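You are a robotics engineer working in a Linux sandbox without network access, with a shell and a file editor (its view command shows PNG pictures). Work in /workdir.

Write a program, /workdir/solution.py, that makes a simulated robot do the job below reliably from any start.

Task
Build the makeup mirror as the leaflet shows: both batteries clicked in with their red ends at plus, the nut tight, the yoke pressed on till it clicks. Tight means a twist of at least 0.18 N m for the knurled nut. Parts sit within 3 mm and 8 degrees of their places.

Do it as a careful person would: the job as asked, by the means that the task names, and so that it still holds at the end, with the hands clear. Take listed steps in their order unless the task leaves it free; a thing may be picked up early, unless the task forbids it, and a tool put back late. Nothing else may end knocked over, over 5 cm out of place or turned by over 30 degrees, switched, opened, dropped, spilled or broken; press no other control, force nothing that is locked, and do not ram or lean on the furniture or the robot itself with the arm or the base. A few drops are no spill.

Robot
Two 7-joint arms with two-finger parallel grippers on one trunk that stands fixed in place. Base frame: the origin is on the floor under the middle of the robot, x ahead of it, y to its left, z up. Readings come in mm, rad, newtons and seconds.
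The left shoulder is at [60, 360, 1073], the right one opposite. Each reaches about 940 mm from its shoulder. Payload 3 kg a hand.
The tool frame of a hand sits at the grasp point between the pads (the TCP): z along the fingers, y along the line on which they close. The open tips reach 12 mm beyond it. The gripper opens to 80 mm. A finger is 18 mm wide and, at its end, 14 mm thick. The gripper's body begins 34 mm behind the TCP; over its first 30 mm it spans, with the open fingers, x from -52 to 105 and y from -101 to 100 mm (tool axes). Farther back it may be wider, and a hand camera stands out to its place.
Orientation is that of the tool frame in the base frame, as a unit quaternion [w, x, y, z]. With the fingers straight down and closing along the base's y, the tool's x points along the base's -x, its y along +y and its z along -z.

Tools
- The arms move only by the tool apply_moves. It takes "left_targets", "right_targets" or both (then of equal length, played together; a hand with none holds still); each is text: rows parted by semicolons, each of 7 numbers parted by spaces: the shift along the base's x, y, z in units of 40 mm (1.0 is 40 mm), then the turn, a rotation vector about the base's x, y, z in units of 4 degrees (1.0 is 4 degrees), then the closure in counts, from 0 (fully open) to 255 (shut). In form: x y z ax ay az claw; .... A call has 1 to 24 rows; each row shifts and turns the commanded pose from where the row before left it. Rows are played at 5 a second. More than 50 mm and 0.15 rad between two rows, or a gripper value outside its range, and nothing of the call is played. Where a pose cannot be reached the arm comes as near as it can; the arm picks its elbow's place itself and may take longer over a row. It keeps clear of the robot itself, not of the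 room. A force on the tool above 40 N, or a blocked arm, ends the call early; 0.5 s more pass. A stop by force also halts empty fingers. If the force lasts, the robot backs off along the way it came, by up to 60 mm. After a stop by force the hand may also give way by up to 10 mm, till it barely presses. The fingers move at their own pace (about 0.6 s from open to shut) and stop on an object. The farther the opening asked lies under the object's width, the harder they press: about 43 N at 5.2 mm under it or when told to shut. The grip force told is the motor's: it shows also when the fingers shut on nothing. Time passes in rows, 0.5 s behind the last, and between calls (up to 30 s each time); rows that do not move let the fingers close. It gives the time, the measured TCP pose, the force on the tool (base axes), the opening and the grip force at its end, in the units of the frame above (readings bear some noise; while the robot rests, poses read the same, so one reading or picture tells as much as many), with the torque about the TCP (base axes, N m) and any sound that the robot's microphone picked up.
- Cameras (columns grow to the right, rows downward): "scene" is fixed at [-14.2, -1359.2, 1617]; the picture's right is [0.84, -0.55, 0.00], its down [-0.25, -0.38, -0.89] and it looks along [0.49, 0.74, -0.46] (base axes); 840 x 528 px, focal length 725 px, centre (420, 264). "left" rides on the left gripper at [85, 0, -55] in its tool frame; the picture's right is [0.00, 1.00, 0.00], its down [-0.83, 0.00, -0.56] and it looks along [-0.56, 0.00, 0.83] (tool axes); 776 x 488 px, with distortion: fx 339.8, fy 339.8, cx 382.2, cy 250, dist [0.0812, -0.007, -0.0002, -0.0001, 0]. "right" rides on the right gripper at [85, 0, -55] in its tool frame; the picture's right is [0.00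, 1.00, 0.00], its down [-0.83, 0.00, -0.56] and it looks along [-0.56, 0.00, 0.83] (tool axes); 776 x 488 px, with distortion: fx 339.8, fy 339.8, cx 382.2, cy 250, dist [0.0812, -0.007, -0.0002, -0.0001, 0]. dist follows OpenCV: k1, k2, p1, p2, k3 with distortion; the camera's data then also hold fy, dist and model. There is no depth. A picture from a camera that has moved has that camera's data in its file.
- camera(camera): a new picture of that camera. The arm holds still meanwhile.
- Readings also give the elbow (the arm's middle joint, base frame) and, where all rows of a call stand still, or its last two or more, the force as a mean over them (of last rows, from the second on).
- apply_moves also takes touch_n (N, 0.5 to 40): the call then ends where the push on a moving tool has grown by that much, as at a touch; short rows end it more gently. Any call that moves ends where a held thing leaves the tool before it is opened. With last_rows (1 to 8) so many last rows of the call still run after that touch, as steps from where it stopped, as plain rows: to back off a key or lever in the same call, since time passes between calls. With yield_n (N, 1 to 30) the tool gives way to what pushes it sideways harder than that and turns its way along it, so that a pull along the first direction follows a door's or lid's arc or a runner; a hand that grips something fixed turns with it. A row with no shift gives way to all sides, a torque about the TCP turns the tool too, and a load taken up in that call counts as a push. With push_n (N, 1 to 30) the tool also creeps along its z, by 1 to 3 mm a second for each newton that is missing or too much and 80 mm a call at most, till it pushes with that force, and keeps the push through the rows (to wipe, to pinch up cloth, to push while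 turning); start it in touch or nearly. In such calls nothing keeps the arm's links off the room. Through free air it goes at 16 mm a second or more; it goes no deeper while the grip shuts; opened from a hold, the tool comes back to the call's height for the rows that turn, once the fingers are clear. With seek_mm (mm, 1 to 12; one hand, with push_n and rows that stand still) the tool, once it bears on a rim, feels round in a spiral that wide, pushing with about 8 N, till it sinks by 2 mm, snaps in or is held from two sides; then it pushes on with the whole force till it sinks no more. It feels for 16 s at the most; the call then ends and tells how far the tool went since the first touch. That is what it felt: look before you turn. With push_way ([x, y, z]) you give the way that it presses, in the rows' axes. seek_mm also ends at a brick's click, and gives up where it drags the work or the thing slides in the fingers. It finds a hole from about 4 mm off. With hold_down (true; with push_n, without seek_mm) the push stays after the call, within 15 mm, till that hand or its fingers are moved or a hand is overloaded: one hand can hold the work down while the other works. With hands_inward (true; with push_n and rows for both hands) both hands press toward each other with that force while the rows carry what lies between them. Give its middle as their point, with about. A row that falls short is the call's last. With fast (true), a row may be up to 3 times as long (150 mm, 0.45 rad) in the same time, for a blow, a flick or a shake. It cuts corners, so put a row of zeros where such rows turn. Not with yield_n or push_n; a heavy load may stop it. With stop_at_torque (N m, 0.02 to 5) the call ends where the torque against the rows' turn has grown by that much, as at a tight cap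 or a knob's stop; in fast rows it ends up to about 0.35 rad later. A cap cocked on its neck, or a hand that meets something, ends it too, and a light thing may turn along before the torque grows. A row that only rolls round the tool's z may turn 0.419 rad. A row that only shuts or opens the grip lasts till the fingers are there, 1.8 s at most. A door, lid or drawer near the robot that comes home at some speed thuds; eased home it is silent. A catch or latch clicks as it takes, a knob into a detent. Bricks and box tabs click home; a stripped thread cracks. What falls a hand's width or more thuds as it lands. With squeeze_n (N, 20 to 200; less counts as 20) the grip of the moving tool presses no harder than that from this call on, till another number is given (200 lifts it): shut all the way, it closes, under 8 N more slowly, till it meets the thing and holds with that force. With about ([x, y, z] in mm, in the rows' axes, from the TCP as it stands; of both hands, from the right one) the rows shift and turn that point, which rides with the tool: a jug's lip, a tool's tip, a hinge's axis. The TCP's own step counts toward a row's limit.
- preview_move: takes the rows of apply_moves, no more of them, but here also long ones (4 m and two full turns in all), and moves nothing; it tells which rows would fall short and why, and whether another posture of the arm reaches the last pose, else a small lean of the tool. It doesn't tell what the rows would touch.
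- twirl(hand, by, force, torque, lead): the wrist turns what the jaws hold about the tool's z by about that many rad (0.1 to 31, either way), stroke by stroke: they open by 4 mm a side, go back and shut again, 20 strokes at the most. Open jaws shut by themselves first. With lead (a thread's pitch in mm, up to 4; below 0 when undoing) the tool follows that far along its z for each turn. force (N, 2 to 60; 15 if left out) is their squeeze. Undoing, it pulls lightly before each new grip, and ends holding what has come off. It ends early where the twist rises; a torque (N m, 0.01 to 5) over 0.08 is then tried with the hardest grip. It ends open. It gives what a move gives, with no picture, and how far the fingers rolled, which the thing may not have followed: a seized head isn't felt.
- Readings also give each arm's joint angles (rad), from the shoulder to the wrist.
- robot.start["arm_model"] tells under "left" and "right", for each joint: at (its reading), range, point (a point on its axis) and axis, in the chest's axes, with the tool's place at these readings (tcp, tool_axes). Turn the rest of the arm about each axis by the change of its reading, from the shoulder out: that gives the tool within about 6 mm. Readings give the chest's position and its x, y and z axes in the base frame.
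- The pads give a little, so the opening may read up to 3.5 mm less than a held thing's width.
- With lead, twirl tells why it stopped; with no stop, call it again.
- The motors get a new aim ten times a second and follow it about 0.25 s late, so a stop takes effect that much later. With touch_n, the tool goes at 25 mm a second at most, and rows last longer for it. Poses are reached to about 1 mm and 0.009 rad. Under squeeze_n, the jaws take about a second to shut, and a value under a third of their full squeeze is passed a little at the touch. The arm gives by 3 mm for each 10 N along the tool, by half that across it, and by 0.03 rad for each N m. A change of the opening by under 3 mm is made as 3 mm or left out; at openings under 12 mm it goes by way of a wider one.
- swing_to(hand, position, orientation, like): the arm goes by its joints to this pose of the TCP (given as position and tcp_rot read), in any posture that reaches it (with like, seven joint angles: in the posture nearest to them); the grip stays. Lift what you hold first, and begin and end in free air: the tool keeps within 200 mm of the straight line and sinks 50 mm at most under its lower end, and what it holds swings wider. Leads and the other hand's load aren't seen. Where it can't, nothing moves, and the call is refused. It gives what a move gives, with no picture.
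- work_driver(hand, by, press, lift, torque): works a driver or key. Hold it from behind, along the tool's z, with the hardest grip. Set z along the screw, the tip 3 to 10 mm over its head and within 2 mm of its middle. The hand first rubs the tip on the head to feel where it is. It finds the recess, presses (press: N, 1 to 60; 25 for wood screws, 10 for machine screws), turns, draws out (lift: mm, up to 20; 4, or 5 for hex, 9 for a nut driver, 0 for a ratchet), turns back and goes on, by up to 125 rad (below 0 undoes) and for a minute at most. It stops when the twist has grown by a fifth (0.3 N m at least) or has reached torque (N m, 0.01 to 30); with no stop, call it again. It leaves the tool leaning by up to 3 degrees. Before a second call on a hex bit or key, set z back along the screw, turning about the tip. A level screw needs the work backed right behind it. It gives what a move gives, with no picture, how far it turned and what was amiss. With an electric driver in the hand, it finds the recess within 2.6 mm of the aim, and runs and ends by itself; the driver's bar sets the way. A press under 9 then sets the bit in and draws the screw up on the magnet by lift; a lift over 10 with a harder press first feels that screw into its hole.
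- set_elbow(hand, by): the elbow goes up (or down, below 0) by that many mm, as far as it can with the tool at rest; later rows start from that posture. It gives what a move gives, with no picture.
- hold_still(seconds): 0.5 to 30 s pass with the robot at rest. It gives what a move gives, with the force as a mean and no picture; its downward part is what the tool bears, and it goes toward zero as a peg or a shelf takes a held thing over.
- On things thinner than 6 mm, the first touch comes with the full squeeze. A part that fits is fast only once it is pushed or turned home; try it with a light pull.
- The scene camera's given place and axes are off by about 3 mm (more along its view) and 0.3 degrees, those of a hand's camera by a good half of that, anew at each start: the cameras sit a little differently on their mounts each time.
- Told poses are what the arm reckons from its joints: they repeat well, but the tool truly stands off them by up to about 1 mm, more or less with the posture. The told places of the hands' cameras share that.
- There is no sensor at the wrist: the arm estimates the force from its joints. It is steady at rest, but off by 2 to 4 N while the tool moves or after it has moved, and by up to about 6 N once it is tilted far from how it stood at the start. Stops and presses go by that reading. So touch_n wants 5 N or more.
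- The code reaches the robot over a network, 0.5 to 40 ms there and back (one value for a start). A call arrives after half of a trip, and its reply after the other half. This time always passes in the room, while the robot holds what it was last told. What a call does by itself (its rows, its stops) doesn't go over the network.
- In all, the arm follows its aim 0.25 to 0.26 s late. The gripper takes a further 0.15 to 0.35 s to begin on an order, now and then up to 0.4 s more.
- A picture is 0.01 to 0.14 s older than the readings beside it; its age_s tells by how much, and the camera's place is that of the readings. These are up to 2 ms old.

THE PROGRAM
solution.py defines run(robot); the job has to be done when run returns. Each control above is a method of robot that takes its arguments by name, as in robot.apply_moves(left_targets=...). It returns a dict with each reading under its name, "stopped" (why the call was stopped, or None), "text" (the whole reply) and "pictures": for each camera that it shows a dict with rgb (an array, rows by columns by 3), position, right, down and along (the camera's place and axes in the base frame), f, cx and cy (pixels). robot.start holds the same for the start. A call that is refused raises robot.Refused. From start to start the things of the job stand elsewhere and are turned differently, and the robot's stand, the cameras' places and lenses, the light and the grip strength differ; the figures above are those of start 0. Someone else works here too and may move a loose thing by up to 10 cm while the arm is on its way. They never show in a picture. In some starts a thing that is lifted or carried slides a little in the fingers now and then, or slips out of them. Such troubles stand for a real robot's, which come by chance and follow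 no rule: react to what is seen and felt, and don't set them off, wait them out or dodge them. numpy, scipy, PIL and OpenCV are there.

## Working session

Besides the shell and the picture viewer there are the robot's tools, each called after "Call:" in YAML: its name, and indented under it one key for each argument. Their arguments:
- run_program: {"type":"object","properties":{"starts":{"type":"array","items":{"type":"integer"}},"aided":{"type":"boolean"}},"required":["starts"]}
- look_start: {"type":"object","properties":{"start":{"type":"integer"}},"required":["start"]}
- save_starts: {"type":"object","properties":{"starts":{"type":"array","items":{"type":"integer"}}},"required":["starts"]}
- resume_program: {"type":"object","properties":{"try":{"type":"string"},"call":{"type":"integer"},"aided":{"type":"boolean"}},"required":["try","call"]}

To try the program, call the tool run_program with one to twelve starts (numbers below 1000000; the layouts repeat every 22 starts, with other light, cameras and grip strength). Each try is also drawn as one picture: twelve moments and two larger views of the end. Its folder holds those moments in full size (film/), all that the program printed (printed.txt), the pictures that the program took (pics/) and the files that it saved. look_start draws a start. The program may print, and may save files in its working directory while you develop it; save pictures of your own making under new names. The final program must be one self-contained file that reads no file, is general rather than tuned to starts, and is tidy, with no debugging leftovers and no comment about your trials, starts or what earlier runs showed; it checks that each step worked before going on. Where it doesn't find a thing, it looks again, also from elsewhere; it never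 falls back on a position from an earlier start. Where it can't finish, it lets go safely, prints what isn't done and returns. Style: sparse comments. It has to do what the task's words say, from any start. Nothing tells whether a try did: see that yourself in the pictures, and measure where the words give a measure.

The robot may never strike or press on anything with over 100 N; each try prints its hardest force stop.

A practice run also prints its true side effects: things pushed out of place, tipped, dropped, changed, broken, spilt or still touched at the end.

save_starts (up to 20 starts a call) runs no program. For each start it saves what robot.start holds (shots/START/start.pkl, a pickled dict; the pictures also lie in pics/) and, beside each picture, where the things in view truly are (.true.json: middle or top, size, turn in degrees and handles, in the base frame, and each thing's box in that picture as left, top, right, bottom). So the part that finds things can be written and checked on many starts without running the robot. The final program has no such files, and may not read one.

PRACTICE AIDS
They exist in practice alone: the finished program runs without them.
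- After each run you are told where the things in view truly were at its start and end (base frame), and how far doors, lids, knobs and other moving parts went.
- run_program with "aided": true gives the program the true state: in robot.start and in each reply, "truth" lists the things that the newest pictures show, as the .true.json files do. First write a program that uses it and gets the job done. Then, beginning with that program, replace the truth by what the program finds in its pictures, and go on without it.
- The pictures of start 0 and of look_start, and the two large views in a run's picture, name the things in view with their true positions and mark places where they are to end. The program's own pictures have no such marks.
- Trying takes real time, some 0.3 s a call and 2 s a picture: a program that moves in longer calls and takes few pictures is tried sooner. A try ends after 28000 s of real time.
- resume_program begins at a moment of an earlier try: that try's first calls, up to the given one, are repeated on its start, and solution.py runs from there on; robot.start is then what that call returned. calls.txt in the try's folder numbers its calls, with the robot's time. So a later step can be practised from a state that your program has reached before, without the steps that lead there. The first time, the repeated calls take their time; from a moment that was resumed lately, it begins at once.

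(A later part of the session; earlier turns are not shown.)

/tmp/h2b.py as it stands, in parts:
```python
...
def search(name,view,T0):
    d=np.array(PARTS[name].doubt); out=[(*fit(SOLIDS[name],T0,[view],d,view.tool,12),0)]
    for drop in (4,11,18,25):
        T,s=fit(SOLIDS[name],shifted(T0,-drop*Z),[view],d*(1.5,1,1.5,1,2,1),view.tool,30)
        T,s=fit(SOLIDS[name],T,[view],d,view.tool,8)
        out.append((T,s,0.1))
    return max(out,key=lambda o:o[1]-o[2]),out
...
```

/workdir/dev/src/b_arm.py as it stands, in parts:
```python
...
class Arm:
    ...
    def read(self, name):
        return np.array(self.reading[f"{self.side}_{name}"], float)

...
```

Call:
run_program:
  starts: [1,9,11,12,13,14,15,16,17,18,19,20]
  aided: true

```text
start 1: the program ran to its end; ended at 213 s after 122 calls; force stops 0; side effects: none; picture: runs/028_start1/film.png
truly, at the start (base frame, mm): mirror base middle [669.0, -235.0, 794.0], turned -49.0 degrees; battery cover middle [739.0, -45.0, 759.0], turned 89.0 degrees; column middle [512.0, -134.0, 752.0], turned 14.0 degrees; mirror head middle [798.0, -518.0, 813.0], turned -57.0 degrees; battery middle [575.0, -55.0, 755.0], turned -98.0 degrees; battery middle [619.0, -61.0, 755.0], turned 82.0 degrees; knurled nut middle [547.0, 40.0, 746.0], turned -175.0 degrees; yoke middle [644.0, -562.0, 797.0], turned -73.0 degrees; mirror rest middle [798.0, -518.0, 779.0], turned -57.0 degrees; yoke rest middle [644.0, -562.0, 752.0], turned -73.0 degrees; battery rest middle [597.0, -58.0, 746.0], turned -98.0 degrees
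truly, at the end (base frame, mm): mirror base middle [669.0, -235.0, 794.0], turned -68.0 degrees; battery cover middle [740.0, -40.0, 759.0], turned 89.0 degrees; column middle [512.0, -134.0, 752.0], turned 14.0 degrees; mirror head middle [798.0, -518.0, 813.0], turned -57.0 degrees; battery middle [695.0, -225.0, 767.0], turned -69.0 degrees; battery middle [644.0, -245.0, 767.0], turned -68.0 degrees; knurled nut middle [547.0, 40.0, 746.0], turned -175.0 degrees; yoke middle [644.0, -562.0, 797.0], turned -73.0 degrees; yoke rest middle [644.0, -562.0, 752.0], turned -73.0 degrees
the cover: there is no free way
the cover: there is no free way
the cover: there is no free way
the cover: there is no free way
the cover: there is no free way
the cover: there is no free way
the cover: there is no free way
the cover: there is no free way
Not done: the cover, the column, the nut, tightening the nut, reading the blade, the yoke, the mirror head, putting the head's rest back

start 9: the program ran to its end; ended at 606 s after 325 calls; force stops 0; side effects: none; picture: runs/028_start9/film.png
truly, at the start (base frame, mm): mirror base middle [770.0, 76.0, 794.0], turned -2.0 degrees; battery cover middle [753.0, 308.0, 759.0], turned -115.0 degrees; column middle [672.0, -52.0, 752.0], turned -177.0 degrees; mirror head middle [730.0, -387.0, 813.0], turned -94.0 degrees; battery middle [555.0, 45.0, 755.0], turned -78.0 degrees; battery middle [598.0, 54.0, 755.0], turned 102.0 degrees; knurled nut middle [594.0, 299.0, 746.0], turned 47.0 degrees; yoke middle [586.0, -416.0, 797.0], turned -89.0 degrees; battery rest middle [576.0, 50.0, 746.0], turned -78.0 degrees
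truly, at the end (base frame, mm): mirror base middle [722.0, 28.0, 794.0], turned 14.0 degrees; battery cover middle [722.0, 28.0, 775.0], turned -55.0 degrees; column middle [721.0, 28.0, 807.0], turned 176.0 degrees; mirror head middle [722.0, 28.0, 919.0], turned 15.0 degrees; battery middle [715.0, 54.0, 767.0], turned 14.0 degrees; battery middle [728.0, 2.0, 767.0], turned 14.0 degrees; knurled nut middle [722.0, 28.0, 826.0], turned -21.0 degrees; yoke middle [722.0, 28.0, 880.0], turned 15.0 degrees; yoke rest middle [586.0, -416.0, 752.0], turned -93.0 degrees; mirror rest middle [730.0, -387.0, 779.0], turned -94.0 degrees
readying the base: stopped in row 4 (right hand): the held thing left the tool; the comma
readying the base: the base slipped out
The mirror is built.

start 11: the program ran to its end; ended at 494 s after 270 calls; force stops 0; side effects: none; picture: runs/028_start11/film.png
truly, at the start (base frame, mm): mirror base middle [691.0, -214.0, 794.0], turned -147.0 degrees; battery cover middle [500.0, -159.0, 759.0], turned 17.0 degrees; column middle [675.0, 206.0, 752.0], turned 72.0 degrees; mirror head middle [704.0, -482.0, 813.0], turned -88.0 degrees; battery middle [586.0, 112.0, 755.0], turned -106.0 degrees; battery middle [629.0, 101.0, 755.0], turned 74.0 degrees; knurled nut middle [576.0, 224.0, 746.0], turned -29.0 degrees; yoke middle [542.0, -436.0, 797.0], turned -104.0 degrees; yoke rest middle [542.0, -436.0, 752.0], turned -104.0 degrees; battery rest middle [607.0, 106.0, 746.0], turned -106.0 degrees; mirror rest middle [704.0, -482.0, 779.0], turned -88.0 degrees; mirror leaflet middle [918.0, 128.0, 873.0], turned -95.0 degrees
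truly, at the end (base frame, mm): mirror base middle [688.0, -214.0, 794.0], turned -168.0 degrees; battery cover middle [687.0, -213.0, 775.0], turned 30.0 degrees; column middle [687.0, -213.0, 807.0], turned -48.0 degrees; mirror head middle [687.0, -214.0, 919.0], turned 12.0 degrees; battery middle [693.0, -240.0, 767.0], turned -168.0 degrees; battery middle [682.0, -188.0, 767.0], turned -167.0 degrees; knurled nut middle [688.0, -214.0, 826.0], turned -108.0 degrees; yoke middle [688.0, -214.0, 880.0], turned -168.0 degrees; yoke rest middle [542.0, -436.0, 752.0], turned -107.0 degrees; mirror rest middle [703.0, -482.0, 779.0], turned -88.0 degrees
the mirror head: the head slid in the fingers
the mirror head: stopped in row 5 (right hand): the held thing left the tool; the comma
The mirror is built.

start 12: the program ran to its end; ended at 447 s after 234 calls; force stops 0; side effects: none; picture: runs/028_start12/film.png
truly, at the start (base frame, mm): mirror base middle [698.0, -190.0, 794.0], turned -177.0 degrees; battery cover middle [699.0, 260.0, 759.0], turned -5.0 degrees; column middle [637.0, -59.0, 752.0], turned -178.0 degrees; mirror head middle [695.0, -435.0, 813.0], turned -62.0 degrees; battery middle [629.0, 100.0, 755.0], turned -119.0 degrees; battery middle [667.0, 78.0, 755.0], turned 61.0 degrees; knurled nut middle [525.0, 222.0, 746.0], turned 68.0 degrees; yoke middle [525.0, -286.0, 797.0], turned -98.0 degrees; yoke rest middle [525.0, -286.0, 752.0], turned -98.0 degrees; mirror rest middle [695.0, -435.0, 779.0], turned -62.0 degrees; battery rest middle [648.0, 89.0, 746.0], turned -119.0 degrees
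truly, at the end (base frame, mm): mirror base middle [699.0, -191.0, 794.0], turned 171.0 degrees; battery cover middle [699.0, -191.0, 775.0], turned -135.0 degrees; column middle [699.0, -191.0, 807.0], turned 149.0 degrees; mirror head middle [699.0, -191.0, 919.0], turned -7.0 degrees; battery middle [695.0, -218.0, 767.0], turned 171.0 degrees; battery middle [703.0, -164.0, 767.0], turned 170.0 degrees; knurled nut middle [699.0, -191.0, 826.0], turned 6.0 degrees; yoke middle [699.0, -191.0, 880.0], turned 172.0 degrees; mirror rest middle [695.0, -435.0, 779.0], turned -62.0 degrees; yoke rest middle [525.0, -285.0, 752.0], turned -105.0 degrees
The mirror is built.

start 13: the program ran to its end; ended at 609 s after 327 calls; force stops 1, the hardest at 41 N; side effects: none; picture: runs/028_start13/film.png
truly, at the start (base frame, mm): mirror base middle [781.0, -97.0, 794.0], turned -90.0 degrees; battery cover middle [860.0, 74.0, 759.0], turned 101.0 degrees; column middle [631.0, 170.0, 752.0], turned -17.0 degrees; mirror head middle [842.0, -460.0, 813.0], turned -58.0 degrees; battery middle [633.0, 33.0, 755.0], turned -62.0 degrees; battery middle [672.0, 53.0, 755.0], turned 118.0 degrees; knurled nut middle [678.0, 314.0, 746.0], turned -11.0 degrees; yoke middle [627.0, -371.0, 797.0], turned -58.0 degrees; yoke rest middle [627.0, -371.0, 752.0], turned -58.0 degrees; battery rest middle [653.0, 43.0, 746.0], turned -62.0 degrees
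truly, at the end (base frame, mm): mirror base middle [739.0, -103.0, 794.0], turned -125.0 degrees; battery cover middle [739.0, -103.0, 775.0], turned 127.0 degrees; column middle [740.0, -103.0, 807.0], turned -67.0 degrees; mirror head middle [739.0, -103.0, 919.0], turned 55.0 degrees; knurled nut middle [739.0, -103.0, 826.0], turned -90.0 degrees; yoke middle [739.0, -103.0, 880.0], turned -125.0 degrees; yoke rest middle [626.0, -371.0, 752.0], turned -59.0 degrees
the cover: a pose was out of reach
the cover: a pose was out of reach
the cover: a pose was out of reach
The mirror is built.

start 14: the program ran to its end; ended at 437 s after 232 calls; force stops 1, the hardest at 40 N; side effects: none; picture: runs/028_start14/film.png
truly, at the start (base frame, mm): mirror base middle [772.0, -267.0, 794.0], turned 180.0 degrees; battery cover middle [603.0, -152.0, 759.0], turned -88.0 degrees; column middle [784.0, -86.0, 752.0], turned 49.0 degrees; mirror head middle [831.0, -477.0, 813.0], turned -90.0 degrees; battery middle [693.0, 65.0, 755.0], turned -126.0 degrees; battery middle [729.0, 39.0, 755.0], turned 54.0 degrees; knurled nut middle [562.0, 210.0, 746.0], turned 111.0 degrees; yoke middle [629.0, -481.0, 797.0], turned -60.0 degrees; battery rest middle [711.0, 52.0, 746.0], turned -126.0 degrees; mirror leaflet middle [931.0, 174.0, 873.0], turned -104.0 degrees; yoke rest middle [629.0, -481.0, 752.0], turned -60.0 degrees
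truly, at the end (base frame, mm): mirror base middle [772.0, -265.0, 794.0], turned 158.0 degrees; battery cover middle [773.0, -264.0, 775.0], turned -80.0 degrees; column middle [772.0, -264.0, 807.0], turned 10.0 degrees; mirror head middle [771.0, -265.0, 919.0], turned -21.0 degrees; battery middle [762.0, -290.0, 767.0], turned 157.0 degrees; battery middle [782.0, -240.0, 767.0], turned 159.0 degrees; knurled nut middle [772.0, -265.0, 826.0], turned 26.0 degrees; yoke middle [772.0, -265.0, 880.0], turned -22.0 degrees; yoke rest middle [628.0, -481.0, 752.0], turned -62.0 degrees
The mirror is built.

start 15: the program ran to its end; ended at 503 s after 276 calls; force stops 1, the hardest at 40 N; side effects: none; picture: runs/028_start15/film.png
truly, at the start (base frame, mm): mirror base middle [641.0, -152.0, 794.0], turned -47.0 degrees; battery cover middle [662.0, 231.0, 759.0], turned -174.0 degrees; column middle [655.0, 125.0, 752.0], turned 28.0 degrees; mirror head middle [774.0, -482.0, 813.0], turned -65.0 degrees; battery middle [530.0, 31.0, 755.0], turned -79.0 degrees; battery middle [573.0, 39.0, 755.0], turned 101.0 degrees; knurled nut middle [535.0, 229.0, 746.0], turned 130.0 degrees; yoke middle [609.0, -336.0, 797.0], turned -109.0 degrees; battery rest middle [552.0, 35.0, 746.0], turned -79.0 degrees; yoke rest middle [609.0, -336.0, 752.0], turned -109.0 degrees
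truly, at the end (base frame, mm): mirror base middle [628.0, -121.0, 794.0], turned -79.0 degrees; battery cover middle [627.0, -120.0, 775.0], turned 92.0 degrees; column middle [628.0, -121.0, 807.0], turned -126.0 degrees; mirror head middle [627.0, -122.0, 919.0], turned -79.0 degrees; battery middle [654.0, -116.0, 767.0], turned -79.0 degrees; battery middle [601.0, -127.0, 767.0], turned -78.0 degrees; knurled nut middle [628.0, -121.0, 826.0], turned 56.0 degrees; yoke middle [628.0, -121.0, 880.0], turned -79.0 degrees; yoke rest middle [608.0, -336.0, 752.0], turned -110.0 degrees
the column: the column is not where it was
The mirror is built.

start 16: the program ran to its end; ended at 481 s after 143 calls; force stops 0; side effects: none; picture: runs/028_start16/film.png
truly, at the start (base frame, mm): mirror base middle [803.0, -191.0, 794.0], turned -25.0 degrees; battery cover middle [805.0, 113.0, 759.0], turned 173.0 degrees; column middle [594.0, -128.0, 752.0], turned 48.0 degrees; mirror head middle [883.0, -429.0, 813.0], turned -120.0 degrees; battery middle [648.0, 1.0, 755.0], turned -81.0 degrees; battery middle [692.0, 8.0, 755.0], turned 99.0 degrees; knurled nut middle [693.0, 161.0, 746.0], turned 55.0 degrees; yoke middle [696.0, -512.0, 797.0], turned -107.0 degrees; battery rest middle [670.0, 5.0, 746.0], turned -81.0 degrees
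truly, at the end (base frame, mm): mirror base middle [793.0, -190.0, 794.0], turned -10.0 degrees; battery cover middle [805.0, 113.0, 759.0], turned 173.0 degrees; column middle [594.0, -128.0, 752.0], turned 48.0 degrees; mirror head middle [883.0, -429.0, 813.0], turned -120.0 degrees; battery middle [798.0, -163.0, 767.0], turned -11.0 degrees; battery middle [705.0, -70.0, 747.0], turned -81.0 degrees; knurled nut middle [693.0, 161.0, 746.0], turned 55.0 degrees; yoke middle [696.0, -512.0, 797.0], turned -107.0 degrees; yoke rest middle [696.0, -512.0, 752.0], turned -107.0 degrees
the first battery: stopped in row 6 (right hand): the held thing left the tool; the comma
the second battery: the battery cannot be gripped where it is
the second battery: the battery cannot be gripped where it is
the second battery: the battery cannot be gripped where it is
the second battery: the battery cannot be gripped where it is
the second battery: the battery cannot be gripped where it is
the second battery: the battery cannot be gripped where it is
the second battery: the battery cannot be gripped where it is
the second battery: the battery cannot be gripped where it is
Not done: the second battery, the cover, the column, the nut, tightening the nut, reading the blade, the yoke, the mirror head, putting the head's rest back

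start 17: the program ran to its end; ended at 573 s after 308 calls; force stops 1, the hardest at 40 N; side effects: none; picture: runs/028_start17/film.png
truly, at the start (base frame, mm): mirror base middle [808.0, -117.0, 794.0], turned -160.0 degrees; battery cover middle [803.0, 77.0, 759.0], turned 129.0 degrees; column middle [684.0, 318.0, 752.0], turned 145.0 degrees; mirror head middle [894.0, -333.0, 813.0], turned -116.0 degrees; battery middle [611.0, 38.0, 755.0], turned -67.0 degrees; battery middle [652.0, 55.0, 755.0], turned 113.0 degrees; knurled nut middle [736.0, 288.0, 746.0], turned 11.0 degrees; yoke middle [615.0, -342.0, 797.0], turned -104.0 degrees; yoke rest middle [615.0, -342.0, 752.0], turned -104.0 degrees; battery rest middle [631.0, 47.0, 746.0], turned -67.0 degrees; mirror rest middle [894.0, -333.0, 779.0], turned -116.0 degrees
truly, at the end (base frame, mm): mirror base middle [790.0, -111.0, 794.0], turned -164.0 degrees; battery cover middle [790.0, -111.0, 775.0], turned 56.0 degrees; column middle [790.0, -111.0, 807.0], turned 104.0 degrees; mirror head middle [790.0, -111.0, 919.0], turned -164.0 degrees; knurled nut middle [790.0, -111.0, 826.0], turned -45.0 degrees; yoke middle [790.0, -111.0, 880.0], turned -163.0 degrees; yoke rest middle [616.0, -342.0, 752.0], turned -102.0 degrees
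the mirror head: the base is not where it was
The mirror is built.

start 18: the program ran to its end; ended at 454 s after 240 calls; force stops 0; side effects: none; picture: runs/028_start18/film.png
truly, at the start (base frame, mm): mirror base middle [715.0, -262.0, 794.0], turned -121.0 degrees; battery cover middle [728.0, 106.0, 759.0], turned 170.0 degrees; column middle [622.0, 82.0, 752.0], turned 12.0 degrees; mirror head middle [841.0, -520.0, 813.0], turned -79.0 degrees; battery middle [679.0, -38.0, 755.0], turned -126.0 degrees; battery middle [715.0, -64.0, 755.0], turned 54.0 degrees; knurled nut middle [621.0, 222.0, 746.0], turned 83.0 degrees; yoke middle [667.0, -481.0, 797.0], turned -88.0 degrees; battery rest middle [697.0, -51.0, 746.0], turned -126.0 degrees; yoke rest middle [667.0, -481.0, 752.0], turned -88.0 degrees
truly, at the end (base frame, mm): mirror base middle [717.0, -259.0, 794.0], turned -135.0 degrees; battery cover middle [717.0, -258.0, 775.0], turned 139.0 degrees; column middle [717.0, -259.0, 807.0], turned -35.0 degrees; mirror head middle [717.0, -260.0, 919.0], turned 44.0 degrees; battery middle [736.0, -278.0, 767.0], turned -135.0 degrees; battery middle [698.0, -240.0, 767.0], turned -134.0 degrees; knurled nut middle [717.0, -259.0, 826.0], turned -125.0 degrees; yoke middle [717.0, -259.0, 880.0], turned -136.0 degrees; yoke rest middle [668.0, -481.0, 752.0], turned -89.0 degrees
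The mirror is built.

start 19: the program ran to its end; ended at 455 s after 256 calls; force stops 0; side effects: none; picture: runs/028_start19/film.png
truly, at the start (base frame, mm): mirror base middle [777.0, -179.0, 794.0], turned -93.0 degrees; battery cover middle [776.0, 5.0, 759.0], turned -39.0 degrees; column middle [749.0, 159.0, 752.0], turned -171.0 degrees; mirror head middle [775.0, -379.0, 813.0], turned -102.0 degrees; battery middle [590.0, 42.0, 755.0], turned -63.0 degrees; battery middle [629.0, 62.0, 755.0], turned 117.0 degrees; knurled nut middle [670.0, 221.0, 746.0], turned -30.0 degrees; yoke middle [573.0, -418.0, 797.0], turned -90.0 degrees; mirror rest middle [775.0, -379.0, 779.0], turned -102.0 degrees; battery rest middle [609.0, 52.0, 746.0], turned -63.0 degrees; yoke rest middle [573.0, -418.0, 752.0], turned -90.0 degrees
truly, at the end (base frame, mm): mirror base middle [755.0, -176.0, 794.0], turned -113.0 degrees; battery cover middle [754.0, -176.0, 775.0], turned -72.0 degrees; column middle [755.0, -177.0, 807.0], turned 62.0 degrees; mirror head middle [755.0, -176.0, 919.0], turned -111.0 degrees; battery middle [780.0, -187.0, 767.0], turned -113.0 degrees; battery middle [730.0, -166.0, 767.0], turned -112.0 degrees; knurled nut middle [755.0, -176.0, 826.0], turned 177.0 degrees; yoke middle [755.0, -176.0, 880.0], turned -111.0 degrees; yoke rest middle [571.0, -418.0, 752.0], turned -91.0 degrees
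The mirror is built.

start 20: the program ran to its end; ended at 457 s after 241 calls; force stops 1, the hardest at 40 N; side effects: none; picture: runs/028_start20/film.png
truly, at the start (base frame, mm): mirror base middle [704.0, -151.0, 794.0], turned -80.0 degrees; battery cover middle [631.0, 263.0, 759.0], turned -31.0 degrees; column middle [730.0, 2.0, 752.0], turned -144.0 degrees; mirror head middle [816.0, -497.0, 813.0], turned -88.0 degrees; battery middle [608.0, 49.0, 755.0], turned -112.0 degrees; battery middle [649.0, 32.0, 755.0], turned 68.0 degrees; knurled nut middle [779.0, 102.0, 746.0], turned -126.0 degrees; yoke middle [651.0, -500.0, 797.0], turned -59.0 degrees; yoke rest middle [651.0, -500.0, 752.0], turned -59.0 degrees; battery rest middle [628.0, 41.0, 746.0], turned -112.0 degrees; mirror rest middle [816.0, -497.0, 779.0], turned -88.0 degrees
truly, at the end (base frame, mm): mirror base middle [704.0, -152.0, 794.0], turned -89.0 degrees; battery cover middle [705.0, -151.0, 775.0], turned -135.0 degrees; column middle [704.0, -151.0, 807.0], turned -163.0 degrees; mirror head middle [704.0, -153.0, 919.0], turned -88.0 degrees; battery middle [731.0, -152.0, 767.0], turned -90.0 degrees; battery middle [677.0, -152.0, 767.0], turned -89.0 degrees; knurled nut middle [704.0, -152.0, 826.0], turned 77.0 degrees; yoke middle [704.0, -152.0, 880.0], turned -88.0 degrees; yoke rest middle [652.0, -499.0, 752.0], turned -64.0 degrees
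The mirror is built.
```

```bash
cd /workdir; dev/lg 028_start1/ "===== the second batt" 200 2>/dev/null | head -30; echo; dev/lg 028_start11 "===== the yoke" 210 | head -60
```

```text
[210] ===== the yoke
[210] plan right head 0.4 yaw -88 tilt 0
[210] way 0 905.0 30
[211]   mv r t407 12 (703.7 -482.6 928.7) y-88 e (0.4 -0.3 -0.5) 0.2 F (-0.1 0.8 -0.2) Tz 0.47 w79.7  
[212] look r head (704 -482 813) y-88 t0
[212] measure 0.83 head (703.2 -482.9 812.0) 91.8 err (-0.8 -0.9 -1.0) yaw -0.2
[213]   mv r t408 5 (703.8 -482.1 880.9) y-88 e (0.5 0.7 -0.3) 0.2 F (-1.1 -1.0 -0.7) Tz 0.32 w79.7  
[214] look r head (704 -482 813) y-88 t0
[214] measure 0.83 head (703.3 -483.1 811.8) 91.8 err (-0.7 -1.1 -1.2) yaw -0.2
[215]   mv r t410 2 (703.8 -482.1 881.0) y-88 e (0.0 0.0 0.1) 0.1 F (-1.2 -1.0 -0.5) Tz 0.33 w49.6  
[216]   mv r t412 7 (703.3 -483.9 859.5) y-88 e (-0.1 -0.8 0.3) 0.4 F (-1.3 0.6 0.0) Tz 0.28 w49.6 touch_n=10 
[217]   mv r t413 2 (703.3 -483.8 859.4) y-88 e (0.0 0.1 -0.1) 0.0 F (-1.0 0.9 0.1) Tz 0.28 w16.0  
[218]   mv r t414 5 (703.2 -483.0 883.9) y-88 e (-0.1 0.8 -0.5) 0.0 F (-0.9 -0.4 -4.0) Tz 0.39 w15.5  
[219] look r head (703 -481 822) y-88 t0
[219] hold head 0.46 0.87 (0.6 0.5 8.6 0.2 -0.7 -0.3) (2.1 0.0 15.6 -0.1 -0.5 0.0)
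[219] held head (703.1 -482.0 820.8) 91.8 err (0.1 -1.0 -1.2) yaw -0.2
[220]   mv r t416 9 (703.7 -483.0 875.2) y-88 e (0.5 0.0 16.3) 0.1 F (0.4 0.5 0.0) Tz 0.40 w15.7 touch_n=7 ['stopped in row 5: touch
[221]   mv r t418 2 (702.8 -482.9 875.2) y-88 e (-0.9 0.1 0.0) 0.1 F (0.0 0.6 0.3) Tz 0.37 w33.7  
[221] TROUBLE the mirror head the head slid in the fingers
[223]   mv r t420 2 (702.8 -482.9 875.2) y-88 e (0.0 0.0 0.0) 0.0 F (-0.1 0.5 0.3) Tz 0.38 w47.7  
[224]   mv r t422 5 (702.8 -483.1 905.3) y-88 e (0.0 -0.2 0.1) 0.1 F (0.2 -0.3 -2.3) Tz 0.23 w47.7  
[224] way 0 905.0 41
[225]   mv r t425 12 (717.0 -483.4 990.7) y-10 e (0.3 -0.4 0.4) 0.3 F (-0.8 1.0 -0.6) Tz 0.23 w79.7  
[226] look r 
[226] way 0 905.0 67
[227]   mv r t428 11 (642.1 -552.9 971.9) y49 e (0.1 -0.6 -0.4) 0.3 F (-0.7 -0.2 -1.4) Tz 0.24 w79.7  
[228] look r 
[228] sightings head 0.57 (702.5 -481.5 812.8) z1.0 0.07 (698.8 -507.4 813.4) z1.0 0.04 (727.3 -213.9 813.5) z1.0 0.02 (622.4 -405.1 919.3) z1.0
[228] way 0 905.0 79
[229]   mv r t434 18 (692.1 -450.2 953.0) y-71 e (-0.3 -0.3 0.2) 0.4 F (-0.8 -1.9 -0.9) Tz 0.25 w79.7  
[230] look r head (703 -481 813) y-88 t0
[230] confirm 0.84 0.84
[230] note head (702.5 -481.4 812.7) 91.7 err (-0.5 -0.4 -0.3) yaw -0.3
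[230] plan right head 0.4 yaw -88 tilt 0
[230] way 0 905.0 59
[231]   mv r t437 5 (702.3 -481.3 929.8) y-88 e (-0.3 0.1 0.1) 0.2 F (-1.5 0.3 0.2) Tz 0.32 w79.7  
[232] look r head (703 -481 813) y-88 t0
[232] measure 0.83 head (702.4 -482.2 812.0) 91.8 err (-0.6 -1.2 -1.0) yaw -0.2
[233]   mv r t439 5 (702.3 -482.8 881.4) y-88 e (-0.1 -0.6 -0.3) 0.2 F (0.2 0.0 -1.0) Tz 0.20 w79.7  
[234] look r head (703 -481 813) y-88 t0
[234] measure 0.80 head (702.6 -482.0 812.3) 91.8 err (-0.4 -1.0 -0.7) yaw -0.2
[235]   mv r t440 2 (702.4 -482.7 881.4) y-88 e (0.1 0.1 0.0) 0.4 F (0.3 0.1 -1.4) Tz 0.14 w49.7  
[236]   mv r t442 7 (702.4 -482.1 860.1) y-88 e (-0.2 -0.1 0.4) 0.3 F (-0.9 0.2 2.1) Tz 0.17 w49.7 touch_n=10 
[237]   mv r t443 2 (702.5 -482.1 860.2) y-88 e (0.1 0.0 0.1) 0.0 F (-0.6 0.2 1.8) Tz 0.19 w16.0  
[238]   mv r t445 5 (702.0 -482.0 884.9) y-88 e (-0.5 0.1 -0.3) 0.1 F (-0.3 -0.3 -1.7) Tz 0.10 w0.0  ['stopped in row 5: the held thing left the tool; the commanded pose is now the measured one']
[238] TROUBLE the mirror head stopped in row 5: the held thing left the tool; the commanded pose is now the measured one
[240]   mv r t448 2 (702.1 -482.1 885.0) y-88 e (0.0 0.0 0.0) 0.0 F (-0.3 -0.3 -1.9) Tz 0.09 w16.0  
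[241]   mv r t449 2 (702.1 -482.1 885.0) y-88 e (0.0 0.0 0.0) 0.0 F (-0.3 -0.3 -1.8) Tz 0.09 w30.0  
[242]   mv r t450 5 (701.9 -482.2 915.0) y-88 e (-0.2 -0.1 0.0) 0.0 F (-0.8 -0.5 -2.7) Tz 0.41 w30.0  
[242] way 0 905.0 69
[243]   mv r t454 13 (715.0 -482.9 990.1) y-11 e (0.1 0.6 -0.2) 0.3 F (-1.4 3.0 -0.9) Tz 0.28 w79.9  
[244] look r 
[244] way 0 905.0 70
[245]   mv r t456 11 (640.4 -553.0 971.5) y49 e (0.3 -0.3 -0.8) 0.3 F (-0.1 0.9 -0.6) Tz 0.35 w79.9  
[246] look r 
[246] sightings head 0.57 (702.7 -482.0 813.1) z1.0 0.11 (701.1 -493.6 814.7) z1.0 0.02 (719.8 -220.2 813.0) z1.0 0.02 (624.4 -401.2 919.4) z1.0
[246] way 0 905.0 78
[247]   mv r t463 18 (693.0 -450.3 954.5) y-71 e (0.4 0.1 1.4) 0.3 F (-1.2 -0.6 -0.5) Tz 0.18 w79.9  
[248] look r head (703 -482 813) y-88 t0
[248] confirm 0.84 0.84
```

```bash
cd /workdir; for s in 13 14 15 17 20; do echo == $s; grep -n -B3 -A1 -E "force on the tool (went|rose|above|exceed)|above 40|over 40|too high" runs/028_start$s/log.txt | cut -c1-220 | head -12; done; grep -h -o "\['stopped[^]]*" runs/028*/log.txt | sed -E 's/[0-9]+//g' | sort | uniq -c
```

```text
== 13
== 14
== 15
== 17
== 20
      1 ['stopped in row  (left hand): the force on the tool changed by as much as was asked; the commanded pose now lies on the '
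     50 ['stopped in row  (right hand): the force on the tool changed by as much as was asked; the commanded pose now lies on th'
     84 ['stopped in row  (right hand): the force on the tool changed by as much as was asked; the commanded pose now lies on the'
      2 ['stopped in row  (right hand): the held thing left the tool; the commanded pose is now the measured one'
     24 ['stopped in row  (right hand): the torque grew by the amount asked; the commanded pose is now the measured one'
```

```bash
cd /workdir; for f in runs/02[3-8]*/log.txt; do python3 - $f <<'E'
import sys,re
L=open(sys.argv[1]).read().split('\n')
last=None
for i,l in enumerate(L):
    if ' mv ' in l:
        m=re.search(r't(\d+) (\d+) \(([^)]*)\).* w([\d.]+)',l)
        if 'left the tool' in l:
            # find grip
            prev=[x for x in L[:i] if ' mv ' in x]; k=len(prev)-1
            w=float(re.search(r' w([\d.]+)',prev[k]).group(1))
            while abs(float(re.search(r' w([\d.]+)',prev[k-1]).group(1))-w)<3: k-=1
            g=re.search(r't(\d+) (\d+) \(([^)]*)\)',prev[k])
            print(sys.argv[1].split('/')[1],'w',w,'grip t',g.group(1),g.group(3),'-> out t',m.group(1),m.group(3),re.search(r'row \d+',l).group(0),'of',m.group(2))
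    m=re.search(r'hold (\w+) ([\d.]+) ([\d.]+) \(([^)]*)\) \(([^)]*)\)',l)
    if m:
        v=[float(x) for x in (m.group(5) if float(m.group(3))>float(m.group(2))+.1 else m.group(4)).split()]
        if max(map(abs,v[:3]))>4.5 and m.group(1)!='yoke' or max(map(abs,v[:3]))>7: print('   slide?',sys.argv[1].split('/')[1],l[:110])
E
done
```

```text
023_start1 w 31.1 grip t 209 546.0 39.4 753.6 -> out t 210 545.9 39.0 779.2 row 5 of 5
023_start9 w 13.3 grip t 293 732.2 14.1 904.1 -> out t 293 732.3 14.0 903.2 row 1 of 37
025_start5 w 27.1 grip t 115 835.5 -139.0 785.0 -> out t 119 742.1 -124.9 868.1 row 6 of 11
025_start5 w 30.6 grip t 216 753.4 88.2 755.6 -> out t 220 700.1 -97.8 845.2 row 12 of 19
026_start6 w 49.3 grip t 104 620.6 75.2 766.5 -> out t 109 708.3 -83.4 904.9 row 15 of 27
   slide? 026_start6 [279] hold head 0.30 0.42 (-1.0 0.4 -1.2 2.9 -2.4 0.3) (-1.0 -1.1 10.9 0.3 12.7 1.3)
   slide? 026_start6 [288] hold head 0.29 0.43 (0.4 -0.4 -2.2 0.1 2.0 0.4) (2.3 0.9 8.2 0.3 10.8 -1.1)
027_start11 w 49.6 grip t 50 587.3 112.6 762.7 -> out t 53 587.4 112.6 887.7 row 4 of 16
027_start11 w 31.1 grip t 432 691.4 -215.6 834.4 -> out t 434 691.1 -215.8 859.0 row 5 of 5
027_start14 w 21.1 grip t 253 782.8 -85.7 763.6 -> out t 254 782.9 -85.9 787.8 row 5 of 5
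027_start14 w 31.0 grip t 355 560.1 210.6 754.0 -> out t 359 560.3 210.4 901.5 row 6 of 20
027_start14 w 31.0 grip t 385 558.0 209.4 754.0 -> out t 389 557.7 209.0 896.9 row 6 of 23
   slide? 027_start21 [44] hold battery 0.57 0.73 (-0.7 0.2 3.1 1.0 -0.0 0.9) (-3.4 0.4 5.5 -0.2 -0.0 0.2)
   slide? 028_start11 [219] hold head 0.46 0.87 (0.6 0.5 8.6 0.2 -0.7 -0.3) (2.1 0.0 15.6 -0.1 -0.5 0.0)
028_start11 w 16.0 grip t 443 702.5 -482.1 860.2 -> out t 445 702.0 -482.0 884.9 row 5 of 5
028_start16 w 49.4 grip t 75 691.9 7.8 766.8 -> out t 78 692.5 5.7 904.6 row 6 of 26
028_start9 w 11.3 grip t 56 771.6 75.4 824.8 -> out t 60 746.1 48.0 880.6 row 4 of 7
```

```bash
cd /workdir; cat runs/028_start1/log.txt | sed -n '/===== the second/,$p' | cut -c1-200 | head -30; echo; grep -n -E "F \([^)]*-?[3-9][0-9]\.[0-9][^)]*\)" runs/028_start1[3457]/log.txt runs/028_start20/log.txt | cut -c1-220 | head -20; grep -n -i "force" runs/028_start14/calls.txt | head
```

```text
[80] ===== the second battery
[80] plan right cover 3.6 yaw 135 tilt 42
[80] way 0 905.0 48
[81]   mv r t148 20 (737.1 -43.9 854.1) y135 e (-0.5 0.3 0.7) 0.2 F (5.5 3.5 4.1) Tz -0.32 w79.4  
[82] look r cover (739 -45 759) y89 t0
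[82] measure 0.94 cover (739.0 -46.4 740.2) -0.1 err (-0.0 -1.5 0.7)
[83]   mv r t149 5 (738.0 -45.6 804.9) y135 e (0.0 0.0 -0.5) 0.2 F (3.5 1.4 1.3) Tz -0.17 w79.4  
[84] look r cover (739 -45 759) y89 t0
[84] measure 0.87 cover (739.2 -46.2 740.2) -0.1 err (0.2 -1.3 0.7)
[85]   mv r t151 2 (738.0 -45.6 804.9) y135 e (0.0 0.0 0.0) 0.0 F (3.5 1.3 1.3) Tz -0.18 w55.6  
[86]   mv r t152 7 (738.5 -46.2 783.5) y135 e (0.3 -0.8 0.1) 0.2 F (5.9 1.4 2.4) Tz -0.29 w55.6 touch_n=10 
[87]   mv r t154 2 (738.1 -46.2 784.0) y135 e (-0.4 0.0 0.5) 0.2 F (4.1 1.3 1.3) Tz -0.22 w26.6  
[88]   mv r t156 5 (738.0 -45.9 808.4) y135 e (-0.1 0.3 -0.6) 0.0 F (6.7 2.0 1.6) Tz -0.54 w26.6  
[89] look r cover (738 -46 784) y89 t0
[89] hold cover 0.76 0.76 (-1.1 0.2 -0.2 0.0 0.3 0.1) (-1.1 0.2 -0.2 0.0 0.3 0.1)
[89] held cover (737.8 -47.5 764.7) -0.1 err (-0.3 -1.5 0.2)
[89] way poor -49
[89] TROUBLE the cover there is no free way
[91]   mv r t161 1 (738.2 -46.0 818.1) y135 e (0.1 -0.2 -0.2) 0.0 F (3.8 2.7 0.2) Tz -0.39 w26.6  
[92] look r cover (738 -46 794) y89 t0
[92] hold cover 0.77 0.77 (-1.1 0.2 -0.2 0.0 0.3 0.1) (-1.1 0.2 -0.2 0.0 0.3 0.1)
[92] held cover (738.0 -47.1 774.1) -0.1 err (-0.1 -1.2 -0.4)
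[92] way poor -49
[92] TROUBLE the cover there is no free way
[94]   mv r t167 1 (738.2 -46.1 828.2) y135 e (0.1 -0.2 -0.3) 0.0 F (4.6 3.4 0.7) Tz -0.46 w26.6  
[95] look r cover (738 -46 803) y89 t0
[95] hold cover 0.77 0.77 (-1.1 0.2 -0.2 0.0 0.3 0.1) (-1.1 0.2 -0.2 0.0 0.3 0.1)
[95] held cover (738.0 -47.9 783.9) -0.2 err (0.0 -2.0 0.4)
[95] way poor -49
[95] TROUBLE the cover there is no free way
```

```bash
cd /workdir; sed -n '/===== the second/,/===== the cover/p' runs/028_start13/log.txt | cut -c1-170 | head -90; echo; sed -n '/===== the yoke/,/===== the mirror/p' runs/028_start17/log.txt | cut -c1-170 | head -40
```

```text
[78] ===== the second battery
[78] plan right cover inf False
[78] plan right cover 2.9 yaw 120 tilt 42
[78] plan right cover inf False
[78] plan left cover inf False
[78] plan right cover 2.8 yaw 120 tilt 42
[78] plan right cover inf False
[78] plan left cover inf False
[78] plan right cover 2.8 yaw 105 tilt 42
[78] plan right cover inf False
[78] plan left cover inf False
[78] plan right cover 2.8 yaw 105 tilt 42
[78] plan right cover inf False
[78] plan left cover 4.9 yaw 135 tilt 42
[78] way 0 905.0 60
[80]   mv r t156 27 (498.8 -480.8 1119.2) y-0 e (-1.2 -0.8 -0.8) 0.4 F (-0.9 0.5 -0.2) Tz -0.15 w80.0  
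[80] way 0 905.0 34
[81]   mv l t162 24 (857.9 73.1 852.1) y135 e (-0.2 0.3 -0.4) 0.1 F (-2.8 0.6 0.5) Tz 0.29 w80.0  
[82] look l cover (860 74 759) y101 t0
[82] measure 0.93 cover (861.4 72.6 740.4) -0.2 err (1.4 -1.4 0.9)
[83]   mv l t164 5 (860.6 73.3 804.3) y135 e (0.2 -0.2 -0.2) 0.1 F (-2.1 0.2 1.5) Tz 0.23 w80.0  
[84] look l cover (860 74 759) y101 t0
[84] measure 0.88 cover (861.4 72.5 740.2) -0.1 err (1.4 -1.5 0.7)
[85]   mv l t165 2 (860.6 73.2 804.5) y135 e (0.0 -0.1 0.2) 0.2 F (-1.9 0.4 1.6) Tz 0.21 w56.0  
[86]   mv l t167 7 (860.0 73.8 781.3) y135 e (-0.4 0.3 -1.2) 0.5 F (-1.4 -0.6 1.1) Tz 0.28 w56.0 touch_n=10 
[87]   mv l t168 1 (860.9 73.6 783.1) y135 e (0.5 0.1 0.6) 0.4 F (-2.0 0.0 -0.1) Tz 0.15 w56.0 touch_n=10 
[88]   mv l t169 2 (860.9 73.5 783.0) y135 e (0.0 -0.1 -0.1) 0.1 F (-2.2 0.0 -0.1) Tz 0.17 w27.0  
[89]   mv l t171 5 (860.7 73.9 808.0) y135 e (-0.2 0.4 0.0) 0.1 F (-1.8 0.4 -0.1) Tz 0.11 w27.0  
[90] look l cover (860 75 785) y101 t0
[90] hold cover 0.79 0.79 (-1.8 0.3 -0.3 0.0 -0.2 0.1) (-1.8 0.3 -0.3 0.0 -0.1 0.1)
[90] held cover (861.5 73.5 765.3) -0.0 err (1.4 -1.6 -0.2)
[90] way 140 880.0 20
[92]   mv l t180 30 (633.2 -190.0 880.2) y135 e (-62.2 59.9 76.9) 0.3 F (-1.8 1.6 -0.1) Tz 0.12 w27.0  
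[93]   mv l t181 5 (635.3 -192.0 878.4) y135 e (-60.1 57.9 75.1) 0.7 F (-2.2 0.0 1.1) Tz 0.20 w27.0  
[94]   mv l t181 5 (636.9 -194.1 876.1) y135 e (-58.5 55.8 72.8) 0.7 F (-3.5 -0.3 1.0) Tz 0.32 w27.0  
[95]   mv l t182 5 (639.3 -195.3 873.6) y135 e (-56.1 54.6 70.3) 0.8 F (-3.0 0.2 0.2) Tz 0.14 w27.0  
[95] TROUBLE the cover a pose was out of reach
[97]   mv l t185 1 (638.5 -196.0 878.6) y134 e (-0.8 -0.8 -4.9) 0.6 F (-1.0 0.4 0.0) Tz 0.09 w27.0  
[98] look l base (741 -106 794) y-105 t0|cover (638 -196 855) y100 t1|battery (715 -99 767) y-104 t20
[98] hold cover 0.79 0.79 (-1.7 0.2 -0.3 -0.1 -0.4 -0.0) (-1.8 0.2 -0.3 -0.1 -0.3 -0.0)
[98] held cover (639.3 -196.7 835.7) -0.8 err (1.3 -0.6 0.2)
[99] look l base (741 -106 794) y-105 t0|cover (638 -195 855) y100 t1|battery (715 -99 767) y-104 t20
[99] hold cover 0.77 0.78 (-1.7 0.1 -0.2 -0.1 -0.4 -0.1) (-1.8 0.2 -0.3 -0.1 -0.4 -0.1)
[99] held cover (639.3 -196.7 835.7) -0.8 err (1.3 -1.5 0.2)
[99] way 0 905.0 19
[100]   mv l t187 15 (637.6 -196.2 881.9) y134 e (2.4 23.9 78.6) 44.2 F (-2.1 0.6 0.0) Tz 0.12 w27.0  
[102]   mv l t189 45 (638.1 -195.8 882.1) y135 e (2.9 24.3 78.8) 44.7 F (-2.0 0.6 -0.3) Tz 0.13 w27.0  
[104]   mv l t190 44 (636.8 -194.6 880.7) y137 e (1.6 25.5 77.4) 46.3 F (-1.7 -0.1 0.6) Tz 0.17 w27.0  
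[106]   mv l t192 44 (637.0 -194.4 881.8) y138 e (1.8 25.7 78.5) 46.8 F (-1.6 -0.2 -0.5) Tz 0.16 w27.0  
[106] TROUBLE the cover a pose was out of reach
[108]   mv l t195 1 (636.7 -194.3 885.8) y138 e (-0.3 0.0 -6.0) 0.0 F (-0.6 -0.1 -1.1) Tz 0.11 w27.0  
[109] look l base (741 -106 794) y-105 t0|cover (636 -195 862) y102 t4
[109] hold cover 0.77 0.77 (-1.6 0.1 -0.3 -0.1 -0.6 -0.1) (-1.6 0.1 -0.3 -0.2 -0.6 -0.0)
[109] held cover (636.3 -197.0 843.2) 1.5 err (1.0 -0.8 0.6)
[110] look l base (741 -106 794) y-105 t0|cover (636 -195 862) y102 t4
[110] hold cover 0.77 0.77 (-1.6 0.1 -0.3 -0.1 -0.6 -0.1) (-1.7 0.1 -0.2 -0.2 -0.6 -0.0)
[110] held cover (636.4 -197.1 843.2) 1.5 err (1.0 -0.8 0.7)
[110] way 0 930.0 17
[111]   mv l t197 20 (635.8 -194.0 896.9) y138 e (0.6 26.0 93.6) 46.7 F (-1.6 -0.1 0.5) Tz 0.23 w27.0  
[113]   mv l t199 44 (635.1 -193.4 898.7) y141 e (-0.1 26.6 95.4) 48.4 F (-1.4 0.4 -0.9) Tz 0.16 w27.0  
[115]   mv l t200 44 (634.9 -192.7 897.9) y142 e (-0.3 27.3 94.6) 49.3 F (-2.2 0.0 -1.0) Tz 0.24 w27.0  
[117]   mv l t202 44 (633.8 -192.5 897.4) y145 e (-1.4 27.5 94.1) 51.6 F (-1.5 -0.2 -1.0) Tz 0.23 w27.0  
[117] TROUBLE the cover a pose was out of reach
[119]   mv l t205 1 (633.7 -192.1 901.0) y145 e (-0.1 0.4 -6.5) 0.0 F (-1.8 -0.4 -0.3) Tz 0.14 w27.0  
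[120] look l cover (632 -195 878) y107 t11
[120] hold cover 0.71 0.71 (-2.3 0.2 -0.2 0.0 0.2 0.1) (-2.3 0.2 -0.1 -0.0 0.2 0.1)
[120] held cover (631.7 -199.5 858.4) 5.3 err (0.9 -1.2 -0.4)
[121] look l cover (632 -195 878) y107 t11
[121] hold cover 0.72 0.73 (-2.3 0.2 -0.1 0.0 0.2 0.1) (-1.6 -0.1 -0.3 -0.5 -0.7 -0.2)
[121] held cover (631.6 -199.5 858.3) 5.3 err (0.8 -1.2 -0.5)
[121] way 0 905.0 19
[122]   mv l t209 16 (635.3 -220.2 803.5) y90 e (0.1 0.2 -0.2) 0.2 F (-0.7 -0.6 0.5) Tz 0.13 w27.0  
[123] look l base (741 -106 794) y-105 t0|cover (636 -219 780) y56 t1|battery (715 -99 767) y-104 t20|yoke (627 -371 797) y-58 t0
[123] hold cover 0.79 0.79 (-1.7 0.2 -0.2 -0.1 -0.6 0.0) (-1.7 0.2 -0.2 -0.0 -0.6 0.0)
[123] held cover (635.8 -219.6 761.0) -44.9 err (-0.1 -0.9 0.5)
[124]   mv l t210 1 (635.0 -220.0 799.8) y90 e (-0.2 -0.0 0.5) 0.5 F (-0.7 -0.5 -0.3) Tz 0.08 w27.0  
[125]   mv l t213 9 (635.4 -220.2 783.1) y90 e (0.4 -0.2 1.8) 0.2 F (-0.4 0.8 4.4) Tz 0.13 w27.0 touch_n=7 
[126]   mv l t214 2 (635.5 -220.0 781.9) y90 e (0.1 0.2 -1.2) 0.0 F (-0.6 0.6 1.2) Tz 0.09 w45.2  
[127]   mv l t216 5 (634.8 -220.1 826.2) y90 e (-0.7 -0.1 -0.7) 0.1 F (0.0 -1.9 0.4) Tz -0.01 w45.2  
[128]   mv l t217 2 (634.8 -220.2 826.4) y90 e (0.0 -0.1 0.2) 0.1 F (-0.1 -2.0 0.5) Tz 0.00 w80.0  
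[129] look l base (741 -106 794) y-105 t0|cover (636 -219 759) y55 t0|battery (715 -99 767) y-104 t20|yoke (627 -371 797) y-58 t0
[129] measure 0.90 cover (636.0 -219.9 740.3) -45.0 err (-0.0 -0.9 0.8)
[129] plan right cover 2.5 yaw 75 tilt 42
[129] way 0 905.0 71
[130]   mv l t225 22 (530.6 149.9 1380.9) y0 e (0.6 -0.1 0.9) 0.3 F (-0.5 0.1 0.5) Tz -0.08 w80.0  
[130] way 0 905.0 97
[131]   mv r t229 17 (636.4 -218.7 853.2) y75 e (0.1 -0.0 -0.6) 0.2 F (0.1 1.1 0.4) Tz 0.29 w80.0  
[132] look r base (741 -106 794) y-105 t0|cover (636 -219 759) y55 t0|battery (715 -99 767) y-104 t20|yoke (627 -371 797) y-58 t0
[132] measure 0.95 cover (634.9 -218.4 739.7) -45.0 err (-1.1 0.7 0.2)
[133]   mv r t230 5 (635.2 -217.0 806.3) y75 e (-0.0 0.1 0.5) 0.3 F (0.0 -1.4 0.8) Tz 0.05 w80.0  

[269] ===== the yoke
[269] plan right head 6.6 yaw 64 tilt 30
[269] way 0 905.0 33
[270]   mv r t514 9 (892.5 -334.6 929.2) y64 e (-0.8 -0.5 0.3) 0.2 F (0.0 1.2 1.2) Tz 0.01 w80.0  
[271] look r head (894 -333 813) y-116 t0
[271] measure 0.81 head (894.7 -331.8 811.9) 63.9 err (0.7 1.2 -1.1) yaw -0.1
[272]   mv r t516 5 (895.0 -331.0 880.3) y64 e (0.2 0.8 -0.6) 0.3 F (-0.7 0.3 0.0) Tz 0.15 w80.0  
[273] look r head (894 -333 813) y-116 t0
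[273] measure 0.79 head (894.9 -332.1 811.9) 63.9 err (0.9 0.9 -1.1) yaw -0.1
[274]   mv r t518 2 (895.3 -331.2 881.0) y64 e (0.3 -0.2 0.7) 0.2 F (-0.5 0.1 0.1) Tz 0.14 w50.0  
[275]   mv r t520 7 (895.2 -332.0 858.7) y64 e (0.3 0.1 -0.2) 0.3 F (-0.4 -1.0 0.5) Tz 0.21 w50.0 touch_n=10 
[276]   mv r t521 2 (895.1 -331.8 858.8) y64 e (-0.1 0.2 0.1) 0.1 F (-0.5 -0.8 0.6) Tz 0.22 w16.0  
[277]   mv r t522 5 (894.9 -332.1 883.4) y64 e (-0.2 -0.3 -0.4) 0.1 F (0.4 -0.7 -2.0) Tz 0.14 w16.0  
[278] look r head (894 -334 838) y-116 t0
[278] hold head 0.79 0.79 (0.9 0.1 -0.9 0.1 1.3 0.0) (0.9 0.1 -0.9 0.1 1.2 0.0)
[278] held head (894.7 -333.0 836.4) 63.7 err (0.7 1.0 -1.6) yaw -0.3
[278] way 0 1055.0 18
[279]   mv r t528 20 (791.5 -112.7 1007.3) y17 e (0.4 -0.3 0.1) 0.3 F (0.3 -0.5 -1.0) Tz 0.07 w16.0  
[280] look r head (791 -112 961) y-163 t2|yoke (790 -111 880) y-163 t0
[280] hold head 0.78 0.78 (0.6 0.1 -0.7 -0.1 1.3 -0.0) (0.6 0.2 -0.7 -0.1 1.3 -0.1)
[280] held head (791.2 -111.8 960.2) 17.1 err (0.2 0.2 -0.8) yaw 0.1
[280] measure 0.99 base (790.6 -109.8 739.5) -163.3 err (0.4 0.6 0.0) yaw 0.7
[281]   mv r t529 1 (790.4 -112.0 1007.6) y16 e (-0.3 -0.1 0.3) 0.3 F (0.4 -0.4 -0.9) Tz 0.00 w16.0  
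[282]   mv r t530 1 (790.8 -111.7 992.9) y17 e (0.1 0.2 -0.4) 0.5 F (0.7 -1.7 -1.5) Tz 0.17 w16.0 touch_n=10 
[283]   mv r t530 1 (790.7 -111.1 985.6) y16 e (-0.0 0.8 0.3) 0.5 F (0.7 -1.2 -1.1) Tz 0.23 w16.0 touch_n=10 
[284]   mv r t533 11 (790.9 -111.3 966.4) y16 e (0.2 -0.2 6.1) 0.6 F (0.8 -1.3 -0.8) Tz 0.19 w16.0 touch_n=8 ['stopped in row 11 (right hand): the force on the tool chang
[284] left to go 1.1
[285]   mv r t535 2 (791.0 -111.3 966.8) y16 e (0.1 0.0 0.4) 0.4 F (0.7 -1.4 -0.3) Tz 0.13 w46.0  
[286]   mv r t536 5 (790.8 -111.6 1011.9) y16 e (-0.2 -0.3 0.1) 0.0 F (-1.3 -0.4 -0.7) Tz -0.16 w46.0  
[287]   mv r t538 2 (790.8 -111.6 1011.9) y16 e (0.0 0.0 0.0) 0.0 F (-1.4 -0.3 -0.7) Tz -0.16 w80.0  
[288] look r head (790 -111 919) y-164 t0|yoke (790 -111 880) y-163 t0
[288] measure 0.25 base (791.0 -110.1 739.6) -163.4 err (0.8 0.4 0.1) yaw 0.6
[288] TROUBLE the mirror head the base is not where it was
[290]   mv r t540 2 (790.8 -111.6 1011.8) y16 e (0.0 0.0 0.0) 0.0 F (-1.4 -0.4 -0.8) Tz -0.16 w80.0  
[290] way 0 905.0 35
[291]   mv r t542 7 (738.8 -127.4 986.4) y19 e (-0.4 -1.0 -0.1) 0.0 F (2.8 -0.7 1.8) Tz 0.06 w80.0  
[292] look r head (790 -111 919) y-164 t0|nut (790 -111 826) y-45 t0|yoke (790 -111 880) y-163 t0
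[292] way 0 905.0 21
[293]   mv r t545 10 (771.5 -202.6 973.8) y79 e (0.4 1.2 0.4) 0.3 F (0.7 1.1 1.2) Tz 0.08 w80.0  
[294] look r head (790 -111 919) y-164 t0|yoke (790 -111 880) y-163 t0
```

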